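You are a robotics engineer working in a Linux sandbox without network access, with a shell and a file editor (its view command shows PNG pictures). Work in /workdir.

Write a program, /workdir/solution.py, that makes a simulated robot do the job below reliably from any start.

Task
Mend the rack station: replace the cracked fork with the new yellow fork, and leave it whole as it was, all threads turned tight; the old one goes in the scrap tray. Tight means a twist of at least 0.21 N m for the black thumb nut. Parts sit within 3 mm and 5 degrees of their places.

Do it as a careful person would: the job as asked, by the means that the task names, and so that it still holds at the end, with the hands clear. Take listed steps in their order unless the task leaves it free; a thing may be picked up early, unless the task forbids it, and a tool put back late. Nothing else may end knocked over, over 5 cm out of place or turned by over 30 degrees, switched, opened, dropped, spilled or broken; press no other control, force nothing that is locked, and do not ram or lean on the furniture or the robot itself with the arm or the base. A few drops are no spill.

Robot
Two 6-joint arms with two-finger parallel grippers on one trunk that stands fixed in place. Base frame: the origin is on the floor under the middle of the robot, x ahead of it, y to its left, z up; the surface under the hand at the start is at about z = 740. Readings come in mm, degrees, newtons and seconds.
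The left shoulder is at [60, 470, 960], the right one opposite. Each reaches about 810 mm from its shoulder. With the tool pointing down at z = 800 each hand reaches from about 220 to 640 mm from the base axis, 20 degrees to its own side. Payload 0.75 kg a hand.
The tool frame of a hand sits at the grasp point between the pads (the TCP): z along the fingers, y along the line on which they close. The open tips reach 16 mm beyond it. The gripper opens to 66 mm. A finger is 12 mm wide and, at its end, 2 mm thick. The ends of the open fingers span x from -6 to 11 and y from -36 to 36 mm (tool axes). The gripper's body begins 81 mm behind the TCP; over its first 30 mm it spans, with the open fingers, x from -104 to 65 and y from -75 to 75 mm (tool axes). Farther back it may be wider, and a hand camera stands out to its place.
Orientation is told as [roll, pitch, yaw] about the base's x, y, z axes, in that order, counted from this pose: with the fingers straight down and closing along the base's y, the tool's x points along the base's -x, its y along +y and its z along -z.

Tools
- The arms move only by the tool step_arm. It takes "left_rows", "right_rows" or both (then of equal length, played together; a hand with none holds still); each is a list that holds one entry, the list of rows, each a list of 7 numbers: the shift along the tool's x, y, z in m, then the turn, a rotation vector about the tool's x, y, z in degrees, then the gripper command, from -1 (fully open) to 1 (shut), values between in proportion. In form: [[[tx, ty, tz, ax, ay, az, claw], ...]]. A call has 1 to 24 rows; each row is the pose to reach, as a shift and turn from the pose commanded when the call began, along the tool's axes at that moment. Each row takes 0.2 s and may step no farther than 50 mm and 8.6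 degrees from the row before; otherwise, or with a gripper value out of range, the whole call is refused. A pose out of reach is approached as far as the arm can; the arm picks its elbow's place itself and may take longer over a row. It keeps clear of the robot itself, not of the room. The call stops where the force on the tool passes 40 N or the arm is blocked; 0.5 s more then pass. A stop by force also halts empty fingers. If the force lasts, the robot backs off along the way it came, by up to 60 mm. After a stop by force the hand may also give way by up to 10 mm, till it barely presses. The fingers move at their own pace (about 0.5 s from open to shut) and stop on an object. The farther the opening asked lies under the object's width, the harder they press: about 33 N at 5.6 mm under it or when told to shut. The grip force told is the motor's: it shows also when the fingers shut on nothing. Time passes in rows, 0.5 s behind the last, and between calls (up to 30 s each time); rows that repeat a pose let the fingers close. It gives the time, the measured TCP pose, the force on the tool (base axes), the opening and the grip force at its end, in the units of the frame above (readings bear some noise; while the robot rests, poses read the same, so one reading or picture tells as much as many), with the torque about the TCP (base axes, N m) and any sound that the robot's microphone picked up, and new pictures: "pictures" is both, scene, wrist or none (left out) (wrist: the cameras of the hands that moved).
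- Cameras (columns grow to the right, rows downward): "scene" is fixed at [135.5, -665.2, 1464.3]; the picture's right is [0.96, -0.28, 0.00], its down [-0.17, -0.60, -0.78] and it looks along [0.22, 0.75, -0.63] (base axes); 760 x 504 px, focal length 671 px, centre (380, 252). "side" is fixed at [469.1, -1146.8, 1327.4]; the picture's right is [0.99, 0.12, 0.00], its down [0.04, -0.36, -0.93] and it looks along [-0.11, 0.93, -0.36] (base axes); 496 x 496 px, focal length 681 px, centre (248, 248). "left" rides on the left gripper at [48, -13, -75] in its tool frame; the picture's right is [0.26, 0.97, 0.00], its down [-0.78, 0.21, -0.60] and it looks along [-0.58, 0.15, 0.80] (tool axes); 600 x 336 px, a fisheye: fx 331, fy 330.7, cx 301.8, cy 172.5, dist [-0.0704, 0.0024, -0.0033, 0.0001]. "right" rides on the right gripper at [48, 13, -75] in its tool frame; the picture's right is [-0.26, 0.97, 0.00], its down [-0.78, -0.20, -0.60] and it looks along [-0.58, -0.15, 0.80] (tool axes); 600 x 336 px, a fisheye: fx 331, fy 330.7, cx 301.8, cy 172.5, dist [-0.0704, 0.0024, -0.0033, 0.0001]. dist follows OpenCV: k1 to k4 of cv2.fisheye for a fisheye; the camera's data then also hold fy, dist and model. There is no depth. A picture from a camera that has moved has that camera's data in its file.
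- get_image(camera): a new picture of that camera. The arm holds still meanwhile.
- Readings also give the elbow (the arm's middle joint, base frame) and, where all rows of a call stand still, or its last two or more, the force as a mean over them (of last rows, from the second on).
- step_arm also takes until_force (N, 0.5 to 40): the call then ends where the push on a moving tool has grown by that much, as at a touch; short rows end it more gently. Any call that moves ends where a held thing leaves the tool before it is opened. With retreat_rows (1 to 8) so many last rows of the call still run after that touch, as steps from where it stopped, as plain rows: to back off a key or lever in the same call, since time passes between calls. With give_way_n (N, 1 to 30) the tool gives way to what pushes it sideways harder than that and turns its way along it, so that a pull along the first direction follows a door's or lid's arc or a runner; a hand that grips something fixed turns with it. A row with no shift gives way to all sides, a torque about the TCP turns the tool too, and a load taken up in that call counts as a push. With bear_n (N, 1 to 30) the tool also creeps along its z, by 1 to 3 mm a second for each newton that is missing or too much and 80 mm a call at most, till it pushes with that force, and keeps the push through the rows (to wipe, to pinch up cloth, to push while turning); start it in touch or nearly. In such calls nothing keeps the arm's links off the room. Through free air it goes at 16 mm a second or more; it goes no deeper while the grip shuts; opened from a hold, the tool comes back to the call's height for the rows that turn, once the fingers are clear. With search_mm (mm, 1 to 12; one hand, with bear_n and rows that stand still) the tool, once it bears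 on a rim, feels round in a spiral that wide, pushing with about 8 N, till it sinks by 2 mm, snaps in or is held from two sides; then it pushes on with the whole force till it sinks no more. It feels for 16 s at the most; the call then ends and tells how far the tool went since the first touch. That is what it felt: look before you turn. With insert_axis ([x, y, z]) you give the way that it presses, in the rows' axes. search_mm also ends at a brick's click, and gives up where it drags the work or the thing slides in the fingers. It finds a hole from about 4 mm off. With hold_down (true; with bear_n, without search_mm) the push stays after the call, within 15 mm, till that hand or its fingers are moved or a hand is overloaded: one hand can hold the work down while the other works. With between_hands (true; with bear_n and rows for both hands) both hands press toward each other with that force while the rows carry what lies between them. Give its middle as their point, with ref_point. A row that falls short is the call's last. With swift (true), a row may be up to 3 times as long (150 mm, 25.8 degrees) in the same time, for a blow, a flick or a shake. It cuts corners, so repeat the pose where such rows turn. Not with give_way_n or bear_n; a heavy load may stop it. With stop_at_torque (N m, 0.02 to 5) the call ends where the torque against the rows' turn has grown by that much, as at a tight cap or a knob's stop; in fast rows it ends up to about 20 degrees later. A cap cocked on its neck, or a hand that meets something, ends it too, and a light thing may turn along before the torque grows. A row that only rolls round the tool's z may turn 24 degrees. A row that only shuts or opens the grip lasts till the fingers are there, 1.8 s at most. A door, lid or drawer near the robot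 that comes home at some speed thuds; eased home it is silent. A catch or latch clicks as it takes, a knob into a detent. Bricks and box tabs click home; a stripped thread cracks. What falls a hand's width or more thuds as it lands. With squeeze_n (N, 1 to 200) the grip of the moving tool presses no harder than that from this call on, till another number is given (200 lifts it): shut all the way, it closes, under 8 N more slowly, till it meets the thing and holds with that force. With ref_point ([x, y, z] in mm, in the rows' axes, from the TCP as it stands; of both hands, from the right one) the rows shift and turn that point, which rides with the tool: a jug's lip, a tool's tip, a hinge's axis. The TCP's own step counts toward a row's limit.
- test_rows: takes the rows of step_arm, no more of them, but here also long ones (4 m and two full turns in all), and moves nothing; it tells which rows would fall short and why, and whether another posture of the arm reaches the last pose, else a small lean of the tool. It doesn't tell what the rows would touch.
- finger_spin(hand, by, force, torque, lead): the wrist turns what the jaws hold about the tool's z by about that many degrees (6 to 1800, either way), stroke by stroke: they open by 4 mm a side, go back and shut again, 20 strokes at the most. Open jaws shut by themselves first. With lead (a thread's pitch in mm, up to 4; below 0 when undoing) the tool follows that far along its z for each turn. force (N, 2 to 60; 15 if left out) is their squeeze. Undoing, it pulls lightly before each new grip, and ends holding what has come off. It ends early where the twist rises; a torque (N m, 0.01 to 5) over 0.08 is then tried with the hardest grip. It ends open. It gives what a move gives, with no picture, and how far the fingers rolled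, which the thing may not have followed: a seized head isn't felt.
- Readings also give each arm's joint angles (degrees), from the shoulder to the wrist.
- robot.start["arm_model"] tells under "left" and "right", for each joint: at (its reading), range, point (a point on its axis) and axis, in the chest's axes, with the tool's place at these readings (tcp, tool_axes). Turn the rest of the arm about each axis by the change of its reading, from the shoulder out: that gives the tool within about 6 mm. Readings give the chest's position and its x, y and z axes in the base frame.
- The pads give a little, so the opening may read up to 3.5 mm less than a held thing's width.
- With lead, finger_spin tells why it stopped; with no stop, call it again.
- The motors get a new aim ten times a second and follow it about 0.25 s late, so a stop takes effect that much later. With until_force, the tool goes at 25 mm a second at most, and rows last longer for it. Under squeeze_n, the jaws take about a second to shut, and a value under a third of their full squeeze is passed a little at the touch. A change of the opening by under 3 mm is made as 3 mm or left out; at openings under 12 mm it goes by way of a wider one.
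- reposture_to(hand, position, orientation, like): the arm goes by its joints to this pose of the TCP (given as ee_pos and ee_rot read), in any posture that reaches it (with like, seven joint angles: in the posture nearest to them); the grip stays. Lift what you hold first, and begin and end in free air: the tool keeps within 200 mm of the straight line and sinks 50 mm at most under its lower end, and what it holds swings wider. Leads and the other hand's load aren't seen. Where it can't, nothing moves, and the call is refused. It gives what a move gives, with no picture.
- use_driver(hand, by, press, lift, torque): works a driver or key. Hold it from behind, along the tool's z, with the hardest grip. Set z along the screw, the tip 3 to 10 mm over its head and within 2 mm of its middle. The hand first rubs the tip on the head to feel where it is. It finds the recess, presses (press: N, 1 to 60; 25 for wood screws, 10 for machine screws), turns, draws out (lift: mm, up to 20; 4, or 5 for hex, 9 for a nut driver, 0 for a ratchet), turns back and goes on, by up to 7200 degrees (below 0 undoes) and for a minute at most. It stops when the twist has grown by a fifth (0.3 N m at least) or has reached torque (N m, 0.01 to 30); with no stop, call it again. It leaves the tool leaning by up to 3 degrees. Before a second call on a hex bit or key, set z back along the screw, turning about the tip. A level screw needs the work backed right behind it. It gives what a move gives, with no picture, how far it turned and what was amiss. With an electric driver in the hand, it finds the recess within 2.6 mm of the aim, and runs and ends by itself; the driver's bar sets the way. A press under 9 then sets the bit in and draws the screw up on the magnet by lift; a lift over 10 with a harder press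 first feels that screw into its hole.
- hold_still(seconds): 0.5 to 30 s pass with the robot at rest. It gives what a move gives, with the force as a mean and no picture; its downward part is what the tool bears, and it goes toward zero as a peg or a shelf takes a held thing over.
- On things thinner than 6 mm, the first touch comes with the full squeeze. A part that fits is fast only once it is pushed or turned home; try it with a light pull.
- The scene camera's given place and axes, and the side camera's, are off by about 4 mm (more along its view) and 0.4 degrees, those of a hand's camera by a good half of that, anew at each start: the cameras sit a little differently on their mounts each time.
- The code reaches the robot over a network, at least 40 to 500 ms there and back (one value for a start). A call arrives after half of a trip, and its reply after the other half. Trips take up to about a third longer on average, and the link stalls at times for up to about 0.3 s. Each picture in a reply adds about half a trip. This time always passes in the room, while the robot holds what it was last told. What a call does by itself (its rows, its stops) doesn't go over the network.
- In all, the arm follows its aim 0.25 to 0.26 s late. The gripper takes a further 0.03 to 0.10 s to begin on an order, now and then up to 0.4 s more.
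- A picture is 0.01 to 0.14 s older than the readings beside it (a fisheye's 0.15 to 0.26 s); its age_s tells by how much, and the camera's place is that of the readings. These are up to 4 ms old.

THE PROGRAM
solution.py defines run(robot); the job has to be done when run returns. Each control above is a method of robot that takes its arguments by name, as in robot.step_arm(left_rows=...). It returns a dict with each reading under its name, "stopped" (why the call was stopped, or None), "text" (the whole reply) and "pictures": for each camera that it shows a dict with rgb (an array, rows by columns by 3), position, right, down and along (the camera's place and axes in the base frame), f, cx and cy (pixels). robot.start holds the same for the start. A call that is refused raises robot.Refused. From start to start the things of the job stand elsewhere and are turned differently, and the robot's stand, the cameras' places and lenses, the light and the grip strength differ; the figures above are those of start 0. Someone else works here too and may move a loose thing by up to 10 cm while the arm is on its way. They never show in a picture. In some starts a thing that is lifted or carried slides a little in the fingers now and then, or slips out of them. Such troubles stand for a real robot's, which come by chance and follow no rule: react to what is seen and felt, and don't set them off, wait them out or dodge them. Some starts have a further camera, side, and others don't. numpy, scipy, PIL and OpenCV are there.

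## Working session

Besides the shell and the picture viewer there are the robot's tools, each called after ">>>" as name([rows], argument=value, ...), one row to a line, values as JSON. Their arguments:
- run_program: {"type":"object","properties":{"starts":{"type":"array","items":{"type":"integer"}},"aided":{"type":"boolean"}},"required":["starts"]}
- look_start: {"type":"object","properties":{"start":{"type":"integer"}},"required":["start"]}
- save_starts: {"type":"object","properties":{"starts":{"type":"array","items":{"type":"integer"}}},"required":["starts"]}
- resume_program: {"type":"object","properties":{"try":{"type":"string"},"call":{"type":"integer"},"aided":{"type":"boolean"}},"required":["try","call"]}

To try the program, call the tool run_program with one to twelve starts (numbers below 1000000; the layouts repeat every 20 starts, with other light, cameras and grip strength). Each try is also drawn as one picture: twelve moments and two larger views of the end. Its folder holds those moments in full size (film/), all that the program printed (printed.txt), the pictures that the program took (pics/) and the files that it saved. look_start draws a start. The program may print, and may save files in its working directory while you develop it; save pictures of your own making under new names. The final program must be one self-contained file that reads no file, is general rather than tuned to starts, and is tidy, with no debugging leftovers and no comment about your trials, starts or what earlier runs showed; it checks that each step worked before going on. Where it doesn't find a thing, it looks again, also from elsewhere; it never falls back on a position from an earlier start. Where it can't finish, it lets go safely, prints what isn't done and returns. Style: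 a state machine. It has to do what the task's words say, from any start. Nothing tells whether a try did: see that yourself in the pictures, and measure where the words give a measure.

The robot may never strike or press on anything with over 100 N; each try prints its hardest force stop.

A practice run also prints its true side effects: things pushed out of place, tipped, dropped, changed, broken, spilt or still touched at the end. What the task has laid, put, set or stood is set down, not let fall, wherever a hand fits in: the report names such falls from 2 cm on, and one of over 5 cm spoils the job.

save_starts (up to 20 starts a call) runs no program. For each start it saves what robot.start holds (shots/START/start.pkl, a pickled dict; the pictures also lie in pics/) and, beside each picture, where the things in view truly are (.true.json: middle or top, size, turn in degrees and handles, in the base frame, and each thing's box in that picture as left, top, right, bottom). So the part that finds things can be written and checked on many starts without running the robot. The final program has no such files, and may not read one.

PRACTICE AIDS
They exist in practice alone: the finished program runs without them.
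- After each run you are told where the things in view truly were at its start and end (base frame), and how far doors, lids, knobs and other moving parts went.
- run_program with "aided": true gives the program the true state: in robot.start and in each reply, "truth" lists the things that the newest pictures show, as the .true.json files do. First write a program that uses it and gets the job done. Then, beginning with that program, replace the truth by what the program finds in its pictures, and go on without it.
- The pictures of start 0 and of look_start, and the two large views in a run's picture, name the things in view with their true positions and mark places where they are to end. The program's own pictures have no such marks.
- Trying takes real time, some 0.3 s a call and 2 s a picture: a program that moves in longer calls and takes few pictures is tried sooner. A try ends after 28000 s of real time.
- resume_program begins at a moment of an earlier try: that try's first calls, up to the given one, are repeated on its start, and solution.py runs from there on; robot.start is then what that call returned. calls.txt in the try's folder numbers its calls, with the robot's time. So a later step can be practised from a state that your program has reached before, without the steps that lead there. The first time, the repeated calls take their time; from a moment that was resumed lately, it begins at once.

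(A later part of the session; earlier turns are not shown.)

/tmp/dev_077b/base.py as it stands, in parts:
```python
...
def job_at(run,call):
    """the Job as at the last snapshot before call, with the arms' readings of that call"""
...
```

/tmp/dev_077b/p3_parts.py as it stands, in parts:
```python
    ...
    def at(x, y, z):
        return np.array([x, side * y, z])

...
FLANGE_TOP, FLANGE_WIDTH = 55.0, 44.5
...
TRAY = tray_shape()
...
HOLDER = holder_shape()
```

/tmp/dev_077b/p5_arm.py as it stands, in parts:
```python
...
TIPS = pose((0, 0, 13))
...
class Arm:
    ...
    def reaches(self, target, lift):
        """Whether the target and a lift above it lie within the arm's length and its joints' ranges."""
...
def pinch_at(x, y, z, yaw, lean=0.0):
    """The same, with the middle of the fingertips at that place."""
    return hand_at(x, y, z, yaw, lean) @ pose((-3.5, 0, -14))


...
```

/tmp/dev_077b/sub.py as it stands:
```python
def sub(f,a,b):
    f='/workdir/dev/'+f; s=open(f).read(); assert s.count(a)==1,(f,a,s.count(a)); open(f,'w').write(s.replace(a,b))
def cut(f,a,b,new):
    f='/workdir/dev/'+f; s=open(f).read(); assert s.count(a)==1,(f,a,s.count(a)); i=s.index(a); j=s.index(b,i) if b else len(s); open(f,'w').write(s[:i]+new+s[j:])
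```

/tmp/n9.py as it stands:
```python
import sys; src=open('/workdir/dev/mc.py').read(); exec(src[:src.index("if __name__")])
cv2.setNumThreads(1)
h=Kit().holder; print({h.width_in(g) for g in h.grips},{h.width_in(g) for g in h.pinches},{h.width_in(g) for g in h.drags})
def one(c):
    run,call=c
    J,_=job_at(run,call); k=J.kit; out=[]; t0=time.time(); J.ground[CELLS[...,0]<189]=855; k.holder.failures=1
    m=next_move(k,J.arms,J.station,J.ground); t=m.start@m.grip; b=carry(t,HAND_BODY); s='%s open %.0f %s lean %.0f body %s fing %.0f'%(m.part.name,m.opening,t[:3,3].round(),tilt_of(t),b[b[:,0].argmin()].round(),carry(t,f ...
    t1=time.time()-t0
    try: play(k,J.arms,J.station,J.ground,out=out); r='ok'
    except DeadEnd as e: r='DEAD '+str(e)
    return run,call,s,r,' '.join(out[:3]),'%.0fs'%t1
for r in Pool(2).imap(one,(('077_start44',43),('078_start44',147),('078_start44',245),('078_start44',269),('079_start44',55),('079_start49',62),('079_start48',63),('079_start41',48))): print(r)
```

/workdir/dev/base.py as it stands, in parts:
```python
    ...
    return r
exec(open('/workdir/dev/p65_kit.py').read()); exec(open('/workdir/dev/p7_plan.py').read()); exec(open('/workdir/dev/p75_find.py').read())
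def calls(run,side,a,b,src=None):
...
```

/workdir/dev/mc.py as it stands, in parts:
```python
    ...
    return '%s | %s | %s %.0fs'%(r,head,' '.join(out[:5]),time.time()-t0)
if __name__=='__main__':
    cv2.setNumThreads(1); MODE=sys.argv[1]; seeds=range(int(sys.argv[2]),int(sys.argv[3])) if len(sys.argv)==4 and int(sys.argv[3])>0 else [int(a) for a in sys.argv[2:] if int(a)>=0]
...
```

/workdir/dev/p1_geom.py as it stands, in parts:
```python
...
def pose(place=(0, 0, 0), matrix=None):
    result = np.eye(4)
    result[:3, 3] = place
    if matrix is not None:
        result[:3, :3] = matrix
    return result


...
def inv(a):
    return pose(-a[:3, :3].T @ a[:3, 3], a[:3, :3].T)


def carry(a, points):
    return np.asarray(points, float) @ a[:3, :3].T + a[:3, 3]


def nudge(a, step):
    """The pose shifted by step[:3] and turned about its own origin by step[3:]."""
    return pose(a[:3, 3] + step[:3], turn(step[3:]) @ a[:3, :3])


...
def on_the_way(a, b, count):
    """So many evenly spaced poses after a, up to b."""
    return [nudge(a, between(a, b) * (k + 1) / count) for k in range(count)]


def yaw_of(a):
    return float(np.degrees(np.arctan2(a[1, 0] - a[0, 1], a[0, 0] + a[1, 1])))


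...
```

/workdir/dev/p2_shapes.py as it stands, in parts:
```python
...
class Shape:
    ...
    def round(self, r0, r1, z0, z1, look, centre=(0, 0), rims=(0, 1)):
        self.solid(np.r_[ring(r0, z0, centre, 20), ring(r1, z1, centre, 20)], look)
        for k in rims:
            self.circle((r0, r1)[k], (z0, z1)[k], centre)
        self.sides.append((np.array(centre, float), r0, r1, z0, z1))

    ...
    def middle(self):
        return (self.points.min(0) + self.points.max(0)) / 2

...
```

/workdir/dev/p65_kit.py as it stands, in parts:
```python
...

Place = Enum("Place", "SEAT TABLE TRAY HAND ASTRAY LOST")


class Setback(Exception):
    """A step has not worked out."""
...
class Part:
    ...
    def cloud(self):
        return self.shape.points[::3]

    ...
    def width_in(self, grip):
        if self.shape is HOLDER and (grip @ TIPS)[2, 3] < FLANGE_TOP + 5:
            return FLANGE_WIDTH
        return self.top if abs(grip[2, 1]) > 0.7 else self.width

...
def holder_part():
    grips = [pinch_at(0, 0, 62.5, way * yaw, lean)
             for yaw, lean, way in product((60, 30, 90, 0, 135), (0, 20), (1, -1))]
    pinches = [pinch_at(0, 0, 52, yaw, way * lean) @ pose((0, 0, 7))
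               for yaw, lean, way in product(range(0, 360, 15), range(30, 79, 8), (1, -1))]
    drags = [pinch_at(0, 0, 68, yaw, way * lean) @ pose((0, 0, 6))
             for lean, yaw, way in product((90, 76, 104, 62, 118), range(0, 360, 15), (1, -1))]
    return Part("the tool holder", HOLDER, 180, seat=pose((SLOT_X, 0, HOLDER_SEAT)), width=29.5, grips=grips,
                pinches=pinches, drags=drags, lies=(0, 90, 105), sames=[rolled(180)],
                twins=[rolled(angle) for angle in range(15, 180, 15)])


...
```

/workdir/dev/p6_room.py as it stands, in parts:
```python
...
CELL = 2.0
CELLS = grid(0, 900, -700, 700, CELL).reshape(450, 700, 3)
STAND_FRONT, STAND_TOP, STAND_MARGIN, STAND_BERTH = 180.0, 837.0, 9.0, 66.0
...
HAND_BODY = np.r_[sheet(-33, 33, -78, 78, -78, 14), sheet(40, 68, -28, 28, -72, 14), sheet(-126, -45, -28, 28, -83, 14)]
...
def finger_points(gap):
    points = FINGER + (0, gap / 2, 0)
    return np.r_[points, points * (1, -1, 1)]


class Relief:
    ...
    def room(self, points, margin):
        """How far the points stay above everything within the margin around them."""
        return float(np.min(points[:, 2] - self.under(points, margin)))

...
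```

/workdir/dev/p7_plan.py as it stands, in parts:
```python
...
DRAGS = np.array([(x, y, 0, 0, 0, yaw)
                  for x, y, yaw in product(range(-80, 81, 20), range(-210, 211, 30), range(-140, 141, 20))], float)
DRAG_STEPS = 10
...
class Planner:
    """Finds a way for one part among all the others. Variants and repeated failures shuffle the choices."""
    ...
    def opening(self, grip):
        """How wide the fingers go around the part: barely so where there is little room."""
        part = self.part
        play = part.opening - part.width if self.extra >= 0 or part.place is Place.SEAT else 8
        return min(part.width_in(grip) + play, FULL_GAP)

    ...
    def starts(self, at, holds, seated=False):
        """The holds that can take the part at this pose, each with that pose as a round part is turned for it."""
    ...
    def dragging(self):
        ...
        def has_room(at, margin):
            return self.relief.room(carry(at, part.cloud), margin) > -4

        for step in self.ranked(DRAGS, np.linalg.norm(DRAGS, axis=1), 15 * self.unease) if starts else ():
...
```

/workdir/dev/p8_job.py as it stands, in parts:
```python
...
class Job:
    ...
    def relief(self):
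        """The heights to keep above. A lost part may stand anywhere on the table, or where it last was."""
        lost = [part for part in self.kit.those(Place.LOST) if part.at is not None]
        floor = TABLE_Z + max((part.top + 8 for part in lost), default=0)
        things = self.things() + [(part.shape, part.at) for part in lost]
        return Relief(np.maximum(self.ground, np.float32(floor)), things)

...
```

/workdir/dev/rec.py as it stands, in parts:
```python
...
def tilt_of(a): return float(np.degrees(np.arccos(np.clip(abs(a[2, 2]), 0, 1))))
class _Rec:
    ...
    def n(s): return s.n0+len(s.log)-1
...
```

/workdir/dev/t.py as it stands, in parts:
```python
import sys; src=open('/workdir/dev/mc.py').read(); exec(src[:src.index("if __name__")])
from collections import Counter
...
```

```bash
cd /workdir && sed -n 371,701p dev/p8_job.py; cat dev/p6_room.py
```

```text
            hint = finder.hint(sights, last, tried)
            if hint is not None:
                part.at = hint
                tried.append(part.middle())
                score, at = finder.identify(hint, [*self.close_sights(part.middle(), 3, **NEAR_LOOK), sight][:3])
                if score > best_score:
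                    best, best_score = at, score
                part.at = last
            if best_score > max(0.63 - 0.01 * len(sights), 0.52) or len(tried) > 5:
                break
        if best is None:
            part.failures += 2
            raise DeadEnd(f"{part.name} is nowhere to be seen")
        finder.note(best)
        return State.CHOOSE

    def approach(self):
        """Comes down over the part with open fingers, looking at each height."""
        part, arm, grip = self.move.part, self.move.arm, self.move.grip
        self.park(self.other(arm))
        to_spin = part.shape is NUT and part.place is Place.SEAT
        clear, hover = self.clear_height(), 9.0 if to_spin else 0.0
        self.travel(arm, drawn_up(part.at @ grip, clear + 45))
        arm.fingers_to(self.move.opening)
        seen = False
        for height in (clear, 0, 0):
            view = self.look(arm)
            if part.place is Place.SEAT:
                if height and self.is_missing(part, [(view, arm.camera)], 0.4):
                    self.lose(part, "is not on its seat")
            else:
                seen = self.confirm(arm, view, part, least=0.4 if seen else 0.5)
                if not seen and not height:
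                    self.lose(part, "is not where it was")
                if np.abs(between(self.move.start, part.at)).max() > 12:
                    return State.CHOOSE
            if height or arm.tool[2, 3] > (part.at @ grip)[2, 3] + hover + 6:
                self.go(arm, drawn_up(part.at @ grip, max(height, hover)), pace=10.0)
        if to_spin:
            if self.move.goal is not Place.SEAT:
                return State.UNSCREW
            return State.TIGHTEN if part.run_down else State.RUN_DOWN
        if not arm.settle(arm.within_reach(part.at @ grip), 0.9, 1.2):
            raise Setback(f"the fingers don't get around {part.name}")
        return State.GRASP

    def shut_on(self):
        """Grips the part; the holder with a short stroke, lest the fingers snap at its cone if it slides down."""
        part, arm, width = self.move.part, self.move.arm, self.move.width
        arm.fingers_to(min(width - 5.5, FLANGE_WIDTH - 9) if part.shape is HOLDER else 0)
        if abs(arm.gap - width) > 3.5:
            self.lose(part, "is not between the fingers")

    def grasp(self):
        part, arm = self.move.part, self.move.arm
        self.shut_on()
        self.confirm(arm, self.look(arm), part, {Place.SEAT: 0.5, Place.TABLE: 1.5, Place.ASTRAY: 4.0}[part.place], 0.4)
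        self.held = inv(arm.tool) @ part.at
        if self.move.goal is Place.ASTRAY:
            return State.DRAG
        rise = 16 if part.place is Place.TABLE else max(part.lift + 4, 16)
        part.place, sideways = Place.HAND, self.way_out_of_fork()
        if sideways is None:
            self.draw(rise * UP)
        else:
            self.draw(sideways, 8)
        if self.move.goal is not Place.SEAT:
            return State.SET_DOWN
        return State.SLIDE_IN if part.shape is HOLDER else State.LOWER_ON

    def drag(self):
        """Drags a stray part over the table to where there is room to right it, and leaves it to be found there."""
        part, arm = self.move.part, self.move.arm
        for at in on_the_way(part.at, self.move.target, DRAG_STEPS):
            part.place, part.at = Place.LOST, at
            self.go(arm, raised(at, 2) @ inv(self.held), pace=3.0, free=False)
        self.setbacks += 1
        self.let_go(Place.LOST)
        return State.CHOOSE

    def nut_height(self):
        return self.move.part.at[2, 3] - TABLE_Z - NUT_SEAT

    def take_nut_anew(self, twist):
        """Opens the fingers, turns the wrist there, measures how high the nut stands and grips it."""
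        nut, arm = self.move.part, self.move.arm
        if arm.claw > 0:
            arm.fingers_to(nut.opening)
        arm.roll(twist - arm.twist, rest=3)
        view = self.look(arm)
        at, _ = arm.sight(view, nut.group, nut.at, spread(0.3, 0.3, 2.5, 1, 1, 0.05), self.things(nut))
        if at is not None:
            nut.at = raised(nut.at, 0.7 * (at[2, 3] - nut.at[2, 3]))
        tool = nut.at @ self.move.grip
        if not arm.settle(tool @ rolled(yaw_of(inv(tool) @ arm.tool)), 1.3, 2.5):
            raise Setback(f"the fingers don't get around {nut.name}")
        self.shut_on()

    def turn_nut(self, angle, **options):
        """Turns the nut, clockwise above zero, by one stroke at most. Tells whether it stopped the hand."""
        nut, arm, way = self.move.part, self.move.arm, np.sign(angle)
        if arm.claw < 1 or way * (arm.twist + angle) > STROKE_END:
            self.take_nut_anew(-way * STROKE_END)
            if way > 0 and self.nut_height() > nut.rest - 2:
                self.go(arm, raised(arm.tool, (nut.at @ self.move.grip)[2, 3] - arm.tool[2, 3] - 5), free=False)
        before = arm.twist
        reply = arm.roll(way * min(abs(angle), STROKE_END - way * before), **options)
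        nut.at = raised(nut.at, min(PITCH * (before - arm.twist) / 360, nut.rest - self.nut_height()))
        return bool(reply["stopped"])

    def unscrew(self):
        nut, arm = self.move.part, self.move.arm
        nut.tight = nut.run_down = nut.bears = False
        for _ in range(14):
            self.turn_nut(-2 * STROKE_END)
            if self.nut_height() > nut.rest - 1.5:
                begin = arm.tool
                self.go(arm, raised(begin, 10), free=False)
                if arm.tool[2, 3] > begin[2, 3] + 4:
                    self.held, nut.place = inv(begin) @ nut.at, Place.HAND
                    self.draw(16 * UP)
                    return State.SET_DOWN
                self.go(arm, begin, free=False)
        raise Setback(f"{nut.name} does not come off")

    def set_down(self):
        """Carries the held part to its spot on the table or in the tray, and lets go of it once it stands."""
        move, tray = self.move, self.kit.tray
        part, arm = move.part, move.arm
        self.look(arm)
        if part.shape is HOLDER and move.lie is None:
            at = arm.tool @ self.held
            self.go(arm, upright(*at[:3, 3], yaw_of(at)) @ inv(self.held), pace=4.0)
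        for _ in range(3):
            part.at = arm.tool @ self.held
            move.target = Planner(part, self.kit, self.arms, self.station, self.ground).put_away(move, inv(self.held))
            self.travel(arm, self.holding(50 if move.goal is Place.TRAY else 18))
            view = self.look(arm)
            if move.goal is not Place.TRAY:
                break
            before = tray.at
            if not self.confirm(arm, view, tray):
                self.find(tray, chain([(view, arm.camera)], self.far_sights()))
            move.target = tray.at @ inv(before) @ move.target
            if np.abs(between(before, tray.at)).max() < 10:
                break
        self.go(arm, self.holding(14), pace=8.0)
        self.look(arm)
        self.go(arm, self.holding(6), pace=2.0)
        if not -10 < self.press_down() < 6:
            if move.goal is Place.TABLE:
                self.ground = np.maximum(self.ground, tops([(part.shape, move.target)]))
            raise Setback(f"{part.name} does not come to stand")
        if move.lie is not None:
            self.setbacks += 1
            self.let_go(Place.LOST)
        elif not self.confirm(arm, self.let_go(move.goal), part):
            self.lose(part, "is not where it was put")
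        return State.CHOOSE

    def lower_on(self):
        """Threads the part onto its pins or studs."""
        part, arm, seat = self.move.part, self.move.arm, self.move.target
        self.travel(arm, self.holding(part.lead + 24))
        self.look(arm)
        for attempt in range(12):
            self.go(arm, self.holding(part.lead + 12), pace=5.0)
            self.look(arm)
            self.go(arm, self.holding(part.lead + 4), pace=1.5)
            if np.linalg.norm(self.off_target()[:2]) > 1.5 and attempt % 3 < 2:
                continue
            self.go(arm, self.holding(part.lead - 6), pace=0.55, free=False, wiggle=0.2 + 0.02 * attempt)
            self.look(arm)
            if self.off_target()[2] < part.lead - 2.8:
                break
        else:
            raise Setback(f"{part.name} does not go on")
        if self.press_down(part.rest, wiggle=0.15) > part.rest + 3:
            raise Setback(f"{part.name} sticks on its way down")
        part.tight = part.run_down = part.bears = False
        view = self.let_go(Place.SEAT)
        part.at = raised(seat, part.rest)
        if not self.confirm(arm, view, part, 0.7):
            self.lose(part, "is not on its seat")
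        part.tight = part.shape is not NUT
        return State.CHOOSE

    def run_down(self):
        """Runs a nut down to just short of the bar, which rocks on the fork if one nut bears on it alone."""
        nut = self.move.part
        second = any(other.run_down for other in self.kit.nuts)
        for _ in range(18):
            rest = self.nut_height() - (-1.5 if second else FIRST_GAP)
            if rest < 0.2:
                break
            if self.turn_nut(360 * rest / PITCH, stop_at_torque=TOUCH_TWIST):
                self.turn_nut(-130)
                if self.nut_height() < 2.5:
                    break
        else:
            raise Setback(f"{nut.name} does not run down")
        nut.run_down = True
        self.withdraw()
        return State.CHOOSE

    def tighten(self):
        """Turns a nut down on the bar, then on in small steps until two readings in a row tell that it is tight.

        The twist aimed at lies well over the one asked for. It is eased where the fingers slip grip after grip.
        """
        nut, arm = self.move.part, self.move.arm
        nut.bears = nut.bears or any(self.turn_nut(160, pace=8.0, stop_at_torque=TOUCH_TWIST) for _ in range(7))
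        if not nut.bears:
            raise Setback(f"{nut.name} does not come to bear")
        for tight in TIGHT_TWISTS:
            twists = [0.0]
            while len(twists) < 16 and arm.gap > nut.width - 1.5:
                self.turn_nut(5 if twists[-1] < 0.2 else 3)
                twists.append(arm.resistance - WRIST_FRICTION)
                if min(twists[-2:]) > tight - 0.04 and np.mean(twists[-2:]) > tight:
                    nut.tight, nut.at = True, self.station @ nut.seat
                    self.doubt_next_nut()
                    self.withdraw()
                    return State.CHOOSE
            self.take_nut_anew(wrap(arm.twist - 70, 180))
        raise Setback(f"{nut.name} does not get tight")

    def doubt_next_nut(self):
        """The clamp may settle as the holder goes in, so the nuts are then tightened again, turn and turn about."""
        if self.tightenings_due:
            self.tightenings_due -= 1
            self.kit.nuts[self.tightenings_due % 2].tight = False

    def slide_in(self):
        """Slides the holder's groove into the fork, feeling sideways and up and down where it doesn't go."""
        part, arm, fork = self.move.part, self.move.arm, self.kit.new_fork
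        seat = self.move.target = fork.at @ inv(fork.seat) @ part.seat
        groove = np.array([0, 0, GROOVE_PLAY])

        def tool(x, side=0.0, height=0.0):
            return seat @ pose(groove + (x, side, height)) @ inv(self.held)

        def where():
            return (inv(seat) @ arm.tool @ self.held)[:3, 3] - groove

        def push_home(trim):
            feels, wish = iter(GROOVE_FEELS), np.zeros(2)
            while where()[0] < -1.5:
                before = where()[0]
                self.go(arm, tool(min(before + 11, 6), *wish + trim), pace=0.9, free=False, wiggle=0.15)
                trim = np.clip(trim + 0.6 * (wish - where()[1:]), -3, 3)
                if where()[0] < min(before + 4, -1.5):
                    wish = next(feels, None)
                    if wish is None:
                        return False
                    self.go(arm, tool(where()[0] - 6, *wish + trim), pace=1.5, free=False)
            return True

        self.travel(arm, tool(-70, 0, 10))
        self.look(arm)
        allowance = np.zeros(2)
        for _ in range(4):
            self.go(arm, tool(-46, *allowance), pace=4.0)
            self.look(arm)
            arm.settle(tool(-38, *allowance), 1.2, 1.0)
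            if push_home(allowance):
                break
            allowance = np.clip(allowance - 0.75 * where()[1:], -2, 2)
        else:
            raise Setback(f"{part.name} does not go into the fork")
        self.look(arm)
        self.go(arm, tool(4), pace=1.0, free=False, wiggle=0.15)
        self.press_down()
        part.tight = False
        seen = self.confirm(arm, self.let_go(Place.SEAT), part, 2.0)
        off = between(seat, part.at)
        if not seen or np.linalg.norm(off[:2]) > 2.5 or abs(off[5]) > 4:
            self.lose(part, "is not on its seat")
        part.tight, self.tightenings_due = True, LAST_TIGHTENINGS
        self.doubt_next_nut()
        return State.CHOOSE

    def inspect(self):
        """Looks over the finished work."""
        spots = carry(self.station, (-30, 0, BAR_SEAT)), self.kit.old_fork.middle() + 10 * UP
        self.review([*self.close_sights(spots[0], 2, **WIDE_LOOK), *self.close_sights(spots[1], 1, **WIDE_LOOK)])
        if self.kit.those(Place.LOST):
            raise Setback("a part is not where it was put")
        return State.RETIRE

    def recover(self):
        """Draws the hand back from where things went wrong. What it holds is put down, to be taken anew."""
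        move = self.move
        if self.setbacks > MAX_SETBACKS + 2:
            return State.RETIRE
        if move is None:
            return State.CHOOSE
        part, arm = move.part, move.arm
        part.failures += 1
        if part.place is not Place.HAND:
            arm.fingers_to(move.opening)
            self.go(arm, drawn_up(arm.tool, 50), pace=10.0, free=False)
            return State.CHOOSE
        sideways = self.way_out_of_fork()
        if sideways is not None:
            self.go(arm, pose(sideways) @ arm.tool, pace=4.0, free=False)
        self.go(arm, raised(arm.tool, np.clip(45 - self.off_target()[2], 0, 40)), pace=4.0, free=False)
        move.goal, move.target = Place.TABLE, move.start
        return State.SET_DOWN

    def retire(self):
        """Tells what is left undone, lets down what is still held, and takes the hands clear."""
        for part, goal in self.kit.undone():
            print(f"not done: {part.name} is not {'in the scrap tray' if goal is Place.TRAY else 'on its seat'}")
        for nut in self.kit.nuts:
            if not nut.tight:
                print(f"not done: {nut.name} is not tight")
        if self.move:
            part, arm = self.move.part, self.move.arm
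            if part.place is Place.HAND:
                fall = self.relief().room(carry(arm.tool @ self.held, part.cloud), 0)
                arm.go(raised(arm.tool, -max(fall, 0)), pace=4.0, free=False)
                part.place, part.at = Place.LOST, arm.tool @ self.held
            arm.fingers_to(self.move.opening)
        for arm in self.arms:
            self.park(arm)
        return State.DONE


def run(robot):
    Job(robot).run()
# --------------------------------------------------------------------------
# The room that is left on the table
# --------------------------------------------------------------------------

CELL = 2.0
CELLS = grid(0, 900, -700, 700, CELL).reshape(450, 700, 3)
STAND_FRONT, STAND_TOP, STAND_MARGIN, STAND_BERTH = 180.0, 837.0, 9.0, 66.0
CLUTTER_HEIGHT, CLUTTER_SLOPE = 45.0, 1.4
UNSEEN_GROUND = np.full(CELLS.shape[:2], TABLE_Z + 200, np.float32)


def cells(points):
    index = np.round((points[..., :2] - CELLS[0, 0, :2]) / CELL).astype(int)
    return np.clip(index, 0, np.array(CELLS.shape[:2]) - 1)


def widened(image, margin):
    size = 2 * int(round(margin / CELL)) + 1
    return cv2.dilate(image, cv2.getStructuringElement(cv2.MORPH_ELLIPSE, (size, size)))


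def depth_in(region):
    """How far each cell lies inside the region."""
    return CELL * cv2.distanceTransform(region.astype(np.uint8), cv2.DIST_L2, 5)


def tops(things):
    """The height of the things over each cell, zero where there are none."""
    heights = np.zeros(CELLS.shape[:2], np.float32)
    hulls = [carry(at, hull) for shape, at in things for hull in shape.hulls]
    for hull in sorted(hulls, key=lambda hull: hull[:, 2].max()):
        cv2.fillConvexPoly(heights, cv2.convexHull(cells(hull)[:, ::-1].astype(np.int32)), float(hull[:, 2].max()))
    return heights


def bare_vote(view, camera, things):
    """For each cell: 1 where it shows as the plain top that the things stand on, -1 where not, 0 where it is hidden."""
    local = carry(inv(camera), CELLS)
    pixels = view.project(local)
    shown = view.inside(pixels) & (local[..., 2] > 0)
    shown[shown] = np.isinf(trace(seen_from(camera, things) + view.blockers, unit(local[shown]))[0])
    plain = shown & (sample(np.linalg.norm(np.dstack(view.gradients(1.5)), axis=2) / (view.light + 30), pixels) < 1.2)
    taken = tops(things)
    seeds = plain & (widened(taken, 45) > 0) & (widened(taken, 15) == 0)
    if seeds.sum() < 200:
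        return np.zeros(shown.shape)
    colours = sample(cv2.GaussianBlur(view.planes, (0, 0), 1.5), pixels)
    usual = np.median(colours[seeds], axis=0)
    plain &= np.all(np.abs(colours - usual) < usual[0] * np.array([0.35, 0.09, 0.07]), axis=2)
    return shown * (2.0 * joined(plain, seeds) - 1)


def joined(region, seeds):
    """The pieces of the region that hold a fair share of the seeds."""
    labels = cv2.connectedComponents(cv2.erode(region.astype(np.uint8), np.ones((3, 3))), connectivity=4)[1]
    votes = np.bincount(labels[seeds], minlength=labels.max() + 1)
    votes[0] = 0
    return widened((votes[labels] > 0.04 * seeds.sum()).astype(np.uint8), 4) > 0


def ground_heights(sights, things, station, leaflet):
    """Heights to keep above: the table where it is bare, the leaflet behind the station, clutter elsewhere."""
    votes = np.array([bare_vote(view, camera, things) for view, camera in sights])
    under = widened(tops(things), 24) > 0
    bare = joined(under | (votes.max(0) > 0) & (votes.sum(0) >= 0), under)
    pieces, sizes = cv2.connectedComponentsWithStats((~bare).astype(np.uint8))[1:3]
    bare |= sizes[pieces, cv2.CC_STAT_AREA] < 150
    tallest = np.where(carry(inv(station), CELLS)[..., 0] > 40, LEAFLET_HEIGHT, CLUTTER_HEIGHT)
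    heights = TABLE_Z + ~bare * np.minimum(6 + CLUTTER_SLOPE * depth_in(~bare), tallest)
    if leaflet is not None:
        depth, side, _ = np.moveaxis(carry(inv(leaflet), CELLS), 2, 0)
        face = np.clip((depth + 4) * LEAFLET_HEIGHT / LEAFLET_RIDGE, 0, LEAFLET_HEIGHT)
        heights = np.maximum(heights, TABLE_Z + face * (np.abs(side) < LEAFLET_SIDE + 14))
    heights[CELLS[..., 0] < STAND_FRONT + STAND_MARGIN] = STAND_TOP + 2 * STAND_MARGIN
    return heights.astype(np.float32)


def sheet(x0, x1, y0, y1, z, step):
    x, y = np.meshgrid(*(np.linspace(a, b, int((b - a) / step) + 2) for a, b in ((x0, x1), (y0, y1))))
    return np.c_[x.ravel(), y.ravel(), np.full(x.size, z)]


HAND_BODY = np.r_[sheet(-33, 33, -78, 78, -78, 14), sheet(40, 68, -28, 28, -72, 14), sheet(-126, -45, -28, 28, -83, 14)]
FINGER = np.concatenate([sheet(np.interp(-z, (-16, 16, 67), (-3, -12, -31)), np.interp(-z, (-16, 16, 67), (10, 15, 26)),
                               0, np.interp(-z, (-16, 16, 67), (2, 15, 33)), z, 7)
                         for z in (16, 8, 0, -8, -16, -26, -36, -50, -67)])


def finger_points(gap):
    points = FINGER + (0, gap / 2, 0)
    return np.r_[points, points * (1, -1, 1)]


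class Relief:
    """The heights of everything on the table, to test hands and their loads against."""

    def __init__(self, ground, things):
        self.heights = {0: np.maximum(ground, tops(things))}

    def under(self, points, margin):
        """The height of the tallest thing within the margin around each point."""
        if margin not in self.heights:
            self.heights[margin] = widened(self.heights[0], margin)
        index = cells(points)
        return self.heights[margin][index[..., 0], index[..., 1]]

    def room(self, points, margin):
        """How far the points stay above everything within the margin around them."""
        return float(np.min(points[:, 2] - self.under(points, margin)))

    def admits(self, tool, gap, extra=0):
        """Whether a hand fits in at this pose, with some extra margin for its body."""
        return ((extra < 0 or tool[0, 3] > STAND_FRONT + STAND_BERTH)
                and self.room(carry(tool, HAND_BODY), 8 + extra) > 6 + extra / 2
                and self.room(carry(tool, finger_points(gap)), 4 if extra >= 0 else 2) > min(extra, 0))
```

```bash
cd /workdir && cat > /tmp/n11.py <<'E'
import sys; src=open('/workdir/dev/mc.py').read(); exec(src[:src.index("if __name__")])
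cv2.setNumThreads(1)
for run,call in (('079_start44',55),('079_start49',62),('079_start48',63)):
    J,_=job_at(run,call); k=J.kit; J.ground[CELLS[...,0]<189]=855; h=k.holder; h.failures=1
    P=Planner(h,k,J.arms,J.station,J.ground); P.extra=-4
    print(run,'station',J.station[:3,3].round(),'holder',h.at[:3,3].round(),'axis',h.at[:3,2].round(2),'mid',h.middle().round(),'tray',k.tray.at[:3,3].round(),round(yaw_of(k.tray.at)))
    steep=sorted(h.drags,key=lambda g: round((h.at@g)[2,2],1))
    st=list(islice(P.starts(h.at,[(a,g) for g in steep for a in J.arms]),10)); print(' starts',len(st), 'room now',P.relief.room(carry(h.at,h.cloud),0))
    for g in steep[:6]:
        t=h.at@g; print('   ',t[:3,3].round(),round(tilt_of(t)),'body',round(P.relief.room(carry(t,HAND_BODY),4)),'fing',round(P.relief.room(carry(t,finger_points(P.opening(g))),2)),[a.reaches(t,12) for a in J.arms])
    mid=pose(h.middle()); n=[0,0,0]
    for step in DRAGS:
        target=nudge(mid,step)@inv(mid)@h.at; way=on_the_way(h.at,target,DRAG_STEPS)
        a=P.relief.room(carry(target,h.cloud),20)>-4; n[0]+=a
        if a: n[1]+=all(P.relief.room(carry(at,h.cloud),0)>-4 for at in way[1:])
    print(' ',n,len(DRAGS))
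E
python /tmp/n11.py
```

```text
<function run at 0x7f60b28be8e0> station [400.  -7. 740.] holder [264. -97. 762.] axis [ 0.04 -1.    0.01] mid [ 267. -160.  763.] tray [ 380. -205.  740.] 0
 starts 0 room now -0.6125130486506123
    [ 268. -162.  771.] 11 body 66 fing -7 [False, True]
    [ 266. -162.  771.] 4 body -11 fing -9 [False, True]
    [ 268. -169.  771.] 11 body 66 fing -7 [False, True]
    [ 266. -169.  771.] 4 body -11 fing -9 [False, True]
    [ 268. -164.  771.] 18 body 56 fing -9 [False, True]
    [ 266. -164.  771.] 14 body -21 fing -10 [False, True]
  [153, 49, 0] 2025
079_start49 station [406.  -6. 740.] holder [281. -90. 763.] axis [-0.05 -1.    0.01] mid [ 278. -153.  763.] tray [ 389. -208.  740.] 0
 starts 0 room now -0.3867055236437409
    [ 279. -155.  771.] 6 body 30 fing -12 [False, True]
    [ 277. -155.  771.] 9 body -20 fing -7 [False, True]
    [ 279. -162.  771.] 6 body 76 fing -12 [False, True]
    [ 276. -162.  771.] 9 body -20 fing -7 [False, True]
    [ 279. -157.  771.] 15 body 58 fing -13 [False, True]
    [ 277. -157.  771.] 17 body -29 fing -8 [False, True]
  [124, 83, 0] 2025
079_start48 station [ 406. -107.  740.] holder [ 283. -347.  761.] axis [-0.99 -0.16 -0.01] mid [ 221. -358.  760.] tray [ 393. -306.  740.] 2
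 starts 4 room now -103.73128395182198
    [ 219. -358.  768.] 0 body -15 fing -37 [False, True]
    [ 219. -356.  768.] 15 body -32 fing -51 [False, True]
    [ 212. -361.  768.] 15 body -25 fing -46 [False, True]
    [ 212. -359.  768.] 0 body -9 fing -61 [False, True]
    [ 212. -357.  768.] 15 body -32 fing -72 [False, True]
    [ 219. -360.  768.] 15 body -25 fing -13 [False, True]
  [262, 0, 0] 2025
```

```bash
cd /workdir && sed -n 1,108p dev/p1_geom.py | grep -n "def on_the_way" -A8; grep -n "HOLDER\b\|FLANGE\|TRAY" dev/p3_parts.py; sed -n '/def holder_shape/,/^def /p' dev/p3_parts.py; cat dev/mc.py
```

```text
82:def on_the_way(a, b, count):
83-    """So many evenly spaced poses after a, up to b."""
84-    return [nudge(a, between(a, b) * (k + 1) / count) for k in range(count)]
85-
86-
87-def yaw_of(a):
88-    return float(np.degrees(np.arctan2(a[1, 0] - a[0, 1], a[0, 0] + a[1, 1])))
89-
90-
40:FLANGE_TOP, FLANGE_WIDTH = 55.0, 44.5
41:TRAY_FLOOR = 4.0
98:    for z0, z1 in ((37.2, 40.0), (51.8, FLANGE_TOP)):
108:    shape.round(16, 8.7, FLANGE_TOP, 103.7, OLIVE)
120:    shape.box(-88, 88, -58, 58, 0, TRAY_FLOOR, RED, edges=False)
143:TRAY = tray_shape()
148:HOLDER = holder_shape()
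def holder_shape():
    """Origin under the nose; the flanges' flats face along x."""
    shape = Shape()
    rim = np.clip(ring(23.2, 0, count=24), (-21.1, -24, 0), (21.1, 24, 0))
    for z0, z1 in ((37.2, 40.0), (51.8, FLANGE_TOP)):
        shape.solid(np.r_[rim + (0, 0, z0), rim + (0, 0, z1)], BEIGE)
        for z in (z0, z1):
            shape.circle(23.2, z, keep=lambda points: np.abs(points[:, 0]) < 20.5)
            for x in (-21.1, 21.1):
                shape.edge((x, -10, z), (x, 10, z), density=2)
    shape.round(15.4, 15.4, 0, 4.2, BLACK, rims=(0,))
    shape.prism([(y, x) for x, y, _ in ring(19.75, 0, count=6)], 4.2, 20.4, BLACK)
    shape.round(15.5, 15.5, 20.4, 37.2, DARK_STEEL, rims=())
    shape.round(18, 18, 40, 51.8, DARK_STEEL, rims=())
    shape.round(16, 8.7, FLANGE_TOP, 103.7, OLIVE)
    shape.round(7.95, 7.95, 103.7, 108.1, BLACK, rims=(1,))
    shape.round(4.1, 4.1, 108.1, 117.2, BLACK, rims=())
    shape.round(4.1, 6.1, 117.2, 119.8, BLACK, rims=())
    shape.round(6.1, 6.1, 119.8, 121.9, BLACK)
    shape.round(6.1, 3.7, 121.9, 125, BLACK, rims=(1,))
    return shape


def tray_shape():
import sys; exec(open('/workdir/dev/base.py').read())
import glob,time,io,os
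from multiprocessing import Pool
W=pickle.load(open('/workdir/dev/worlds3.pkl','rb'))
for w in W.values(): w['g']=w['g'].astype(np.float32)+740; w['g'][CELLS[...,0]<189]=855
def setup(n):
    w=W[n]; arms=[Arm(Fake(w['start']),s) for s in ('left','right')]; S=w['S']; k=Kit()
    for p in k.all:
        if p.seat is not None: p.place,p.at=Place.SEAT,S@p.seat
    k.new_fork.place,k.new_fork.at=Place.TABLE,w['F']; k.tray.place,k.tray.at=Place.TABLE,w['T']
    return arms,S,w['g'],k
def tip_of(a): return round(float(np.degrees(np.arccos(np.clip(a[2,2],-1,1)))))
def tag(m,S): return '%s%s%s'%(m.part.name.split()[1][:2],m.arm.side[0].upper(),('' if m.goal is Place.SEAT else '(%d,%d)'%tuple(carry(inv(S),m.part.middle(m.target))[:2]))+('' if m.lie is None else '/%d'%tip_of(m.lie))+(' drag%s'%np.r_[m.part.middle(m.target)-m.part.middle(m.start),between(m.start,m.target)[5]][[0,1,3]].round() if m.goal is Place.ASTRAY else ''))
def play(k,arms,S,g,until=None,out=None):
    for i in range(24):
        for nut in k.nuts: nut.tight=True
        if not k.need(): return True
        m=next_move(k,arms,S,g)
        if until and until(m): return m
        if out is not None: out.append(tag(m,S))
        p=m.part; p.place,p.at=m.goal,m.target
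        if m.lie is not None:
            m.lay=tip_of(m.lie)
            if p.shape is HOLDER and m.lay>55: p.place=Place.ASTRAY
            elif m.goal is Place.TABLE and m.lay>55: p.place=Place.ASTRAY; p.at=pose(p.middle()*(1,1,0)+(0,0,740))@rolled(np.degrees(np.arctan2(-p.at[0,1],p.at[1,1])))@p.shape.lying(round(m.lay/90)*90)
            elif m.lay: p.at=pose(p.middle()*(1,1,0)+(0,0,m.goal is Place.TRAY and 744 or 740))@rolled(np.degrees(np.arctan2(-p.at[0,1],p.at[1,1])))@p.shape.lying(0)
    raise DeadEnd('loop')
def one(seed):
    rng=np.random.default_rng(seed); n=sorted(W)[seed%len(W)]; arms,S,g,k=setup(n); t0=time.time()
    if MODE=='move':
        p=[k.new_fork,k.bar,*k.nuts,k.holder][seed//len(W)%5]; play(k,arms,S,g,lambda m:m.part is p); tip=0
    else:
        p=[k.new_fork,k.bar,k.nuts[0],k.holder,k.old_fork,k.nuts[1]][seed//len(W)%6]; st=Place.SEAT if rng.random()<.5 and p is not k.new_fork or p is k.old_fork else Place.TABLE
        m=play(k,arms,S,g,lambda m:m.part is p and p.place is st); tip=rng.choice({NUT:(0,180,180),BAR:(0,90),HOLDER:(0,90)}.get(p.shape,(0,180)))
    R=Relief(g,[(BASE,S)]+k.things(p))
    for _ in range(300):
        a=rng.uniform(0,6.283); d=np.array([np.cos(a),np.sin(a),0])
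        if MODE=='move': at=pose(d*rng.uniform(50,100))@p.at
        else:
            u=rng.uniform(); c=(u*p.middle(m.start)+(1-u)*p.middle(m.target))+d*rng.uniform(0,30)
            at=pose((*c[:2],740))@rolled(yaw_of(m.start)+rng.normal(0,15) if not tip or p.period==180 and p.shape is BAR else rng.uniform(0,360))@p.shape.lying(tip)
        if R.room(carry(at,p.cloud),8 if MODE=='move' else 2)>-.5: break
    else: return 'skip'
    p.at=at; p.place=Place.ASTRAY if tip else Place.TABLE; out=[]; t0=time.time(); head='%d L%d %s tip%d at %s yaw %.0f'%(seed,n,p.name[4:],tip,carry(inv(S),p.middle())[:2].astype(int),np.degrees(np.arctan2(-at[0,1],at[1,1])))
    try: play(k,arms,S,g,out=out); r='ok'
    except DeadEnd as e: r='DEAD '+str(e)
    return '%s | %s | %s %.0fs'%(r,head,' '.join(out[:5]),time.time()-t0)
if __name__=='__main__':
    cv2.setNumThreads(1); MODE=sys.argv[1]; seeds=range(int(sys.argv[2]),int(sys.argv[3])) if len(sys.argv)==4 and int(sys.argv[3])>0 else [int(a) for a in sys.argv[2:] if int(a)>=0]
    for r in Pool(2).imap(one,seeds): print(r,flush=True)
```

```bash
cd /workdir && python - <<'E'
exec(open('dev/sub.py').read())
sub('p65_kit.py','''        if self.shape is HOLDER and (grip @ TIPS)[2, 3] < FLANGE_TOP + 5:
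            return FLANGE_WIDTH
''','''        if self.shape is HOLDER:
            height = (grip @ TIPS)[2, 3]
            return FLANGE_WIDTH if height < FLANGE_TOP + 5 else self.width - CONE_TAPER * (height - CONE_GRIP)
''')
sub('p65_kit.py','''    grips = [pinch_at(0, 0, 62.5, way * yaw, lean)''','''    grips = [pinch_at(0, 0, CONE_GRIP, way * yaw, lean)''')
sub('p65_kit.py','''    drags = [pinch_at(0, 0, 68, yaw, way * lean) @ pose((0, 0, 6))
             for lean, yaw, way in product((90, 76, 104, 62, 118), range(0, 360, 15), (1, -1))]''','''    drags = [pinch_at(0, 0, z, yaw, way * lean) @ pose((0, 0, 6))
             for z, lean, yaw, way in product((68, 94), (90, 76, 104, 62, 118), range(0, 360, 15), (1, -1))]''')
sub('p65_kit.py','''Place = Enum("Place", "SEAT TABLE TRAY HAND ASTRAY LOST")
''','''Place = Enum("Place", "SEAT TABLE TRAY HAND ASTRAY LOST")

CONE_GRIP, CONE_TAPER = 62.5, 0.3
''')
sub('p7_plan.py','''            return self.relief.room(carry(at, part.cloud), margin) > -4
''','''            cloud = carry(at, part.cloud)
            return self.relief.room(cloud[cloud[:, 0] > STAND_FRONT + STAND_MARGIN], margin) > -4
''')
E
grep -n "def pinch_at" -A6 dev/p*.py; grep -n "^TIPS" dev/p*.py; time python /tmp/n9.py
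```

```text
dev/p5_arm.py:297:def pinch_at(x, y, z, yaw, lean=0.0):
dev/p5_arm.py-298-    """The same, with the middle of the fingertips at that place."""
dev/p5_arm.py-299-    return hand_at(x, y, z, yaw, lean) @ pose((-3.5, 0, -14))
dev/p5_arm.py-300-
dev/p5_arm.py-301-
dev/p5_arm.py-302-def drawn_up(tool, height):
dev/p5_arm.py-303-    """The tool moved upward along the faces of its fingers."""
dev/p5_arm.py:15:TIPS = pose((0, 0, 13))
{np.float64(28.858971063272275), np.float64(29.2)} {44.5} {np.float64(18.418697683319294), np.float64(19.0), np.float64(19.394072330809703), np.float64(21.1), np.float64(21.431693355989296), np.float64(18.668306644010705), np.float64(20.7059276691903), np.float64(19.82711237167696), np.float64(26.8), np.float64(26.21869768331929), np.float64(27.62711237167696), np.float64(28.505927669190292), np.float64(28.072887628323038), np.float64(29.481302316680708), np.float64(26.468306644010706), np.float64(27.194072330809703), np.float64(28.9), np.float64(29.231693355989293), np.float64(20.27288762832304), np.float64(21.681302316680707)}multiprocessing.pool.RemoteTraceback: 
"""
Traceback (most recent call last):
  File "/tmp/n9.py", line 7, in one
    m=next_move(k,J.arms,J.station,J.ground); t=m.start@m.grip; b=carry(t,HAND_BODY); s='%s open %.0f %s lean %.0f body %s fing %.0f'%(m.part.name,m.opening,t[:3,3].round(),tilt_of(t),b[b[:,0].argmin()].round(),carry(t,finger_points(m.opening))[:,0].min())
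  File "<string>", line 246, in next_move
  File "<string>", line 199, in dragging
  File "<string>", line 194, in has_room
  File "<string>", line 109, in room
ValueError: zero-size array to reduction operation minimum which has no identity
"""

The above exception was the direct cause of the following exception:

Traceback (most recent call last):
  File "/tmp/n9.py", line 12, in <module>
    for r in Pool(2).imap(one,(('077_start44',43),('078_start44',147),('078_start44',245),('078_start44',269),('079_start44',55),('079_start49',62),('079_start48',63),('079_start41',48))): print(r)
             ~~~~~~~~~~~~^^^^^^^^^^^^^^^^^^^^^^^^^^^^^^^^^^^^^^^^^^^^^^^^^^^^^^^^^^^^^^^^^^^^^^^^^^^^^^^^^^^^^^^^^^^^^^^^^^^^^^^^^^^^^^^^^^^^^^^^^^^^^^^^^^^^^^^^^^^^^^^^^^^^^^^^^^^^^^^^^^
ValueError: zero-size array to reduction operation minimum which has no identity

real	0m2.722s
user	0m3.222s
sys	0m1.301s
```

```bash
cd /workdir && python - <<'E'
exec(open('dev/sub.py').read())
sub('p65_kit.py','''            return FLANGE_WIDTH if height < FLANGE_TOP + 5 else self.width - CONE_TAPER * (height - CONE_GRIP)
''','''            return FLANGE_WIDTH if height < FLANGE_TOP + 5 else self.width - CONE_TAPER * max(height - 65, 0)
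''')
sub('p65_kit.py','pinch_at(0, 0, CONE_GRIP, way','pinch_at(0, 0, 62.5, way')
sub('p65_kit.py','CONE_GRIP, CONE_TAPER = 62.5, 0.3','CONE_TAPER = 0.3')
sub('p7_plan.py','''            cloud = carry(at, part.cloud)
            return self.relief.room(cloud[cloud[:, 0] > STAND_FRONT + STAND_MARGIN], margin) > -4
''','''            cloud = carry(at, part.cloud)
            cloud[:, 0] = np.maximum(cloud[:, 0], STAND_FRONT + STAND_MARGIN + CELL)
            return self.relief.room(cloud, margin) > -4
''')
E
sed -i 's/^h=Kit().holder; print.*$/h=Kit().holder; print({h.width_in(g) for g in h.grips})/' /tmp/n9.py; time python /tmp/n9.py
```

```text
{29.5}
('077_start44', 43, 'the tool holder open 37 [ 224. -118.  766.] lean 28 body [ 182. -141.  871.] fing 197', 'ok', 'toR(-139,-317) drag[  40. -210.   60.] toR(-150,-284)/0 riR(-90,-89)', '3s')
('078_start44', 147, 'the tool holder open 30 [ 222. -140.  770.] lean 31 body [ 185. -158.  877.] fing 197', 'ok', 'toR(-150,-75) drag[20. 30. 40.] toR(-150,-104)/0 leL(30,149)', '1s')
('078_start44', 245, 'the tool holder open 35 [ 218. -122.  771.] lean 35 body [ 194. -123.  883.] fing 193', 'ok', 'toR(-143,-285) drag[  40. -180.   60.] toR(-150,-284)/0 leL(30,149)', '2s')
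('078_start44', 269, 'the tool holder open 38 [ 227. -185.  768.] lean 30 body [ 187. -201.  875.] fing 199', 'ok', 'toR(-156,-173) drag[20. -0. 40.] toR(-165,-179)/0 leL(30,149)', '0s')
('079_start44', 55, 'the tool holder open 28 [ 269. -195.  771.] lean 11 body [ 207. -163.  863.] fing 236', 'ok', 'toR(-133,-62) drag[ 0. 90.  0.] toR(-150,-104)/0 riR(-119,75)', '1s')
('079_start49', 62, 'the tool holder open 30 [ 278. -183.  772.] lean 15 body [ 204. -230.  847.] fing 234', 'ok', 'toR(-146,-147) drag[-20.   0.  20.] toR(-163,-151)/0 riR(-120,74)', '0s')
('079_start48', 63, 'the tool holder open 35 [ 217. -361.  769.] lean 31 body [ 146. -380.  903.] fing 203', 'ok', 'toR(-144,-310) drag[ 40. -60.  80.] toR(-149,-285)/0 riR(-89,-90)', '1s')
('079_start41', 48, 'the tool holder open 36 [ 254. -117.  769.] lean 15 body [ 192. -131.  865.] fing 215', 'ok', 'toR(-199,-93) drag[-0.  0. 20.] toR(-165,-149)/0 riR(-150,-254)', '0s')
real	0m39.483s
user	1m11.441s
sys	0m1.999s
```

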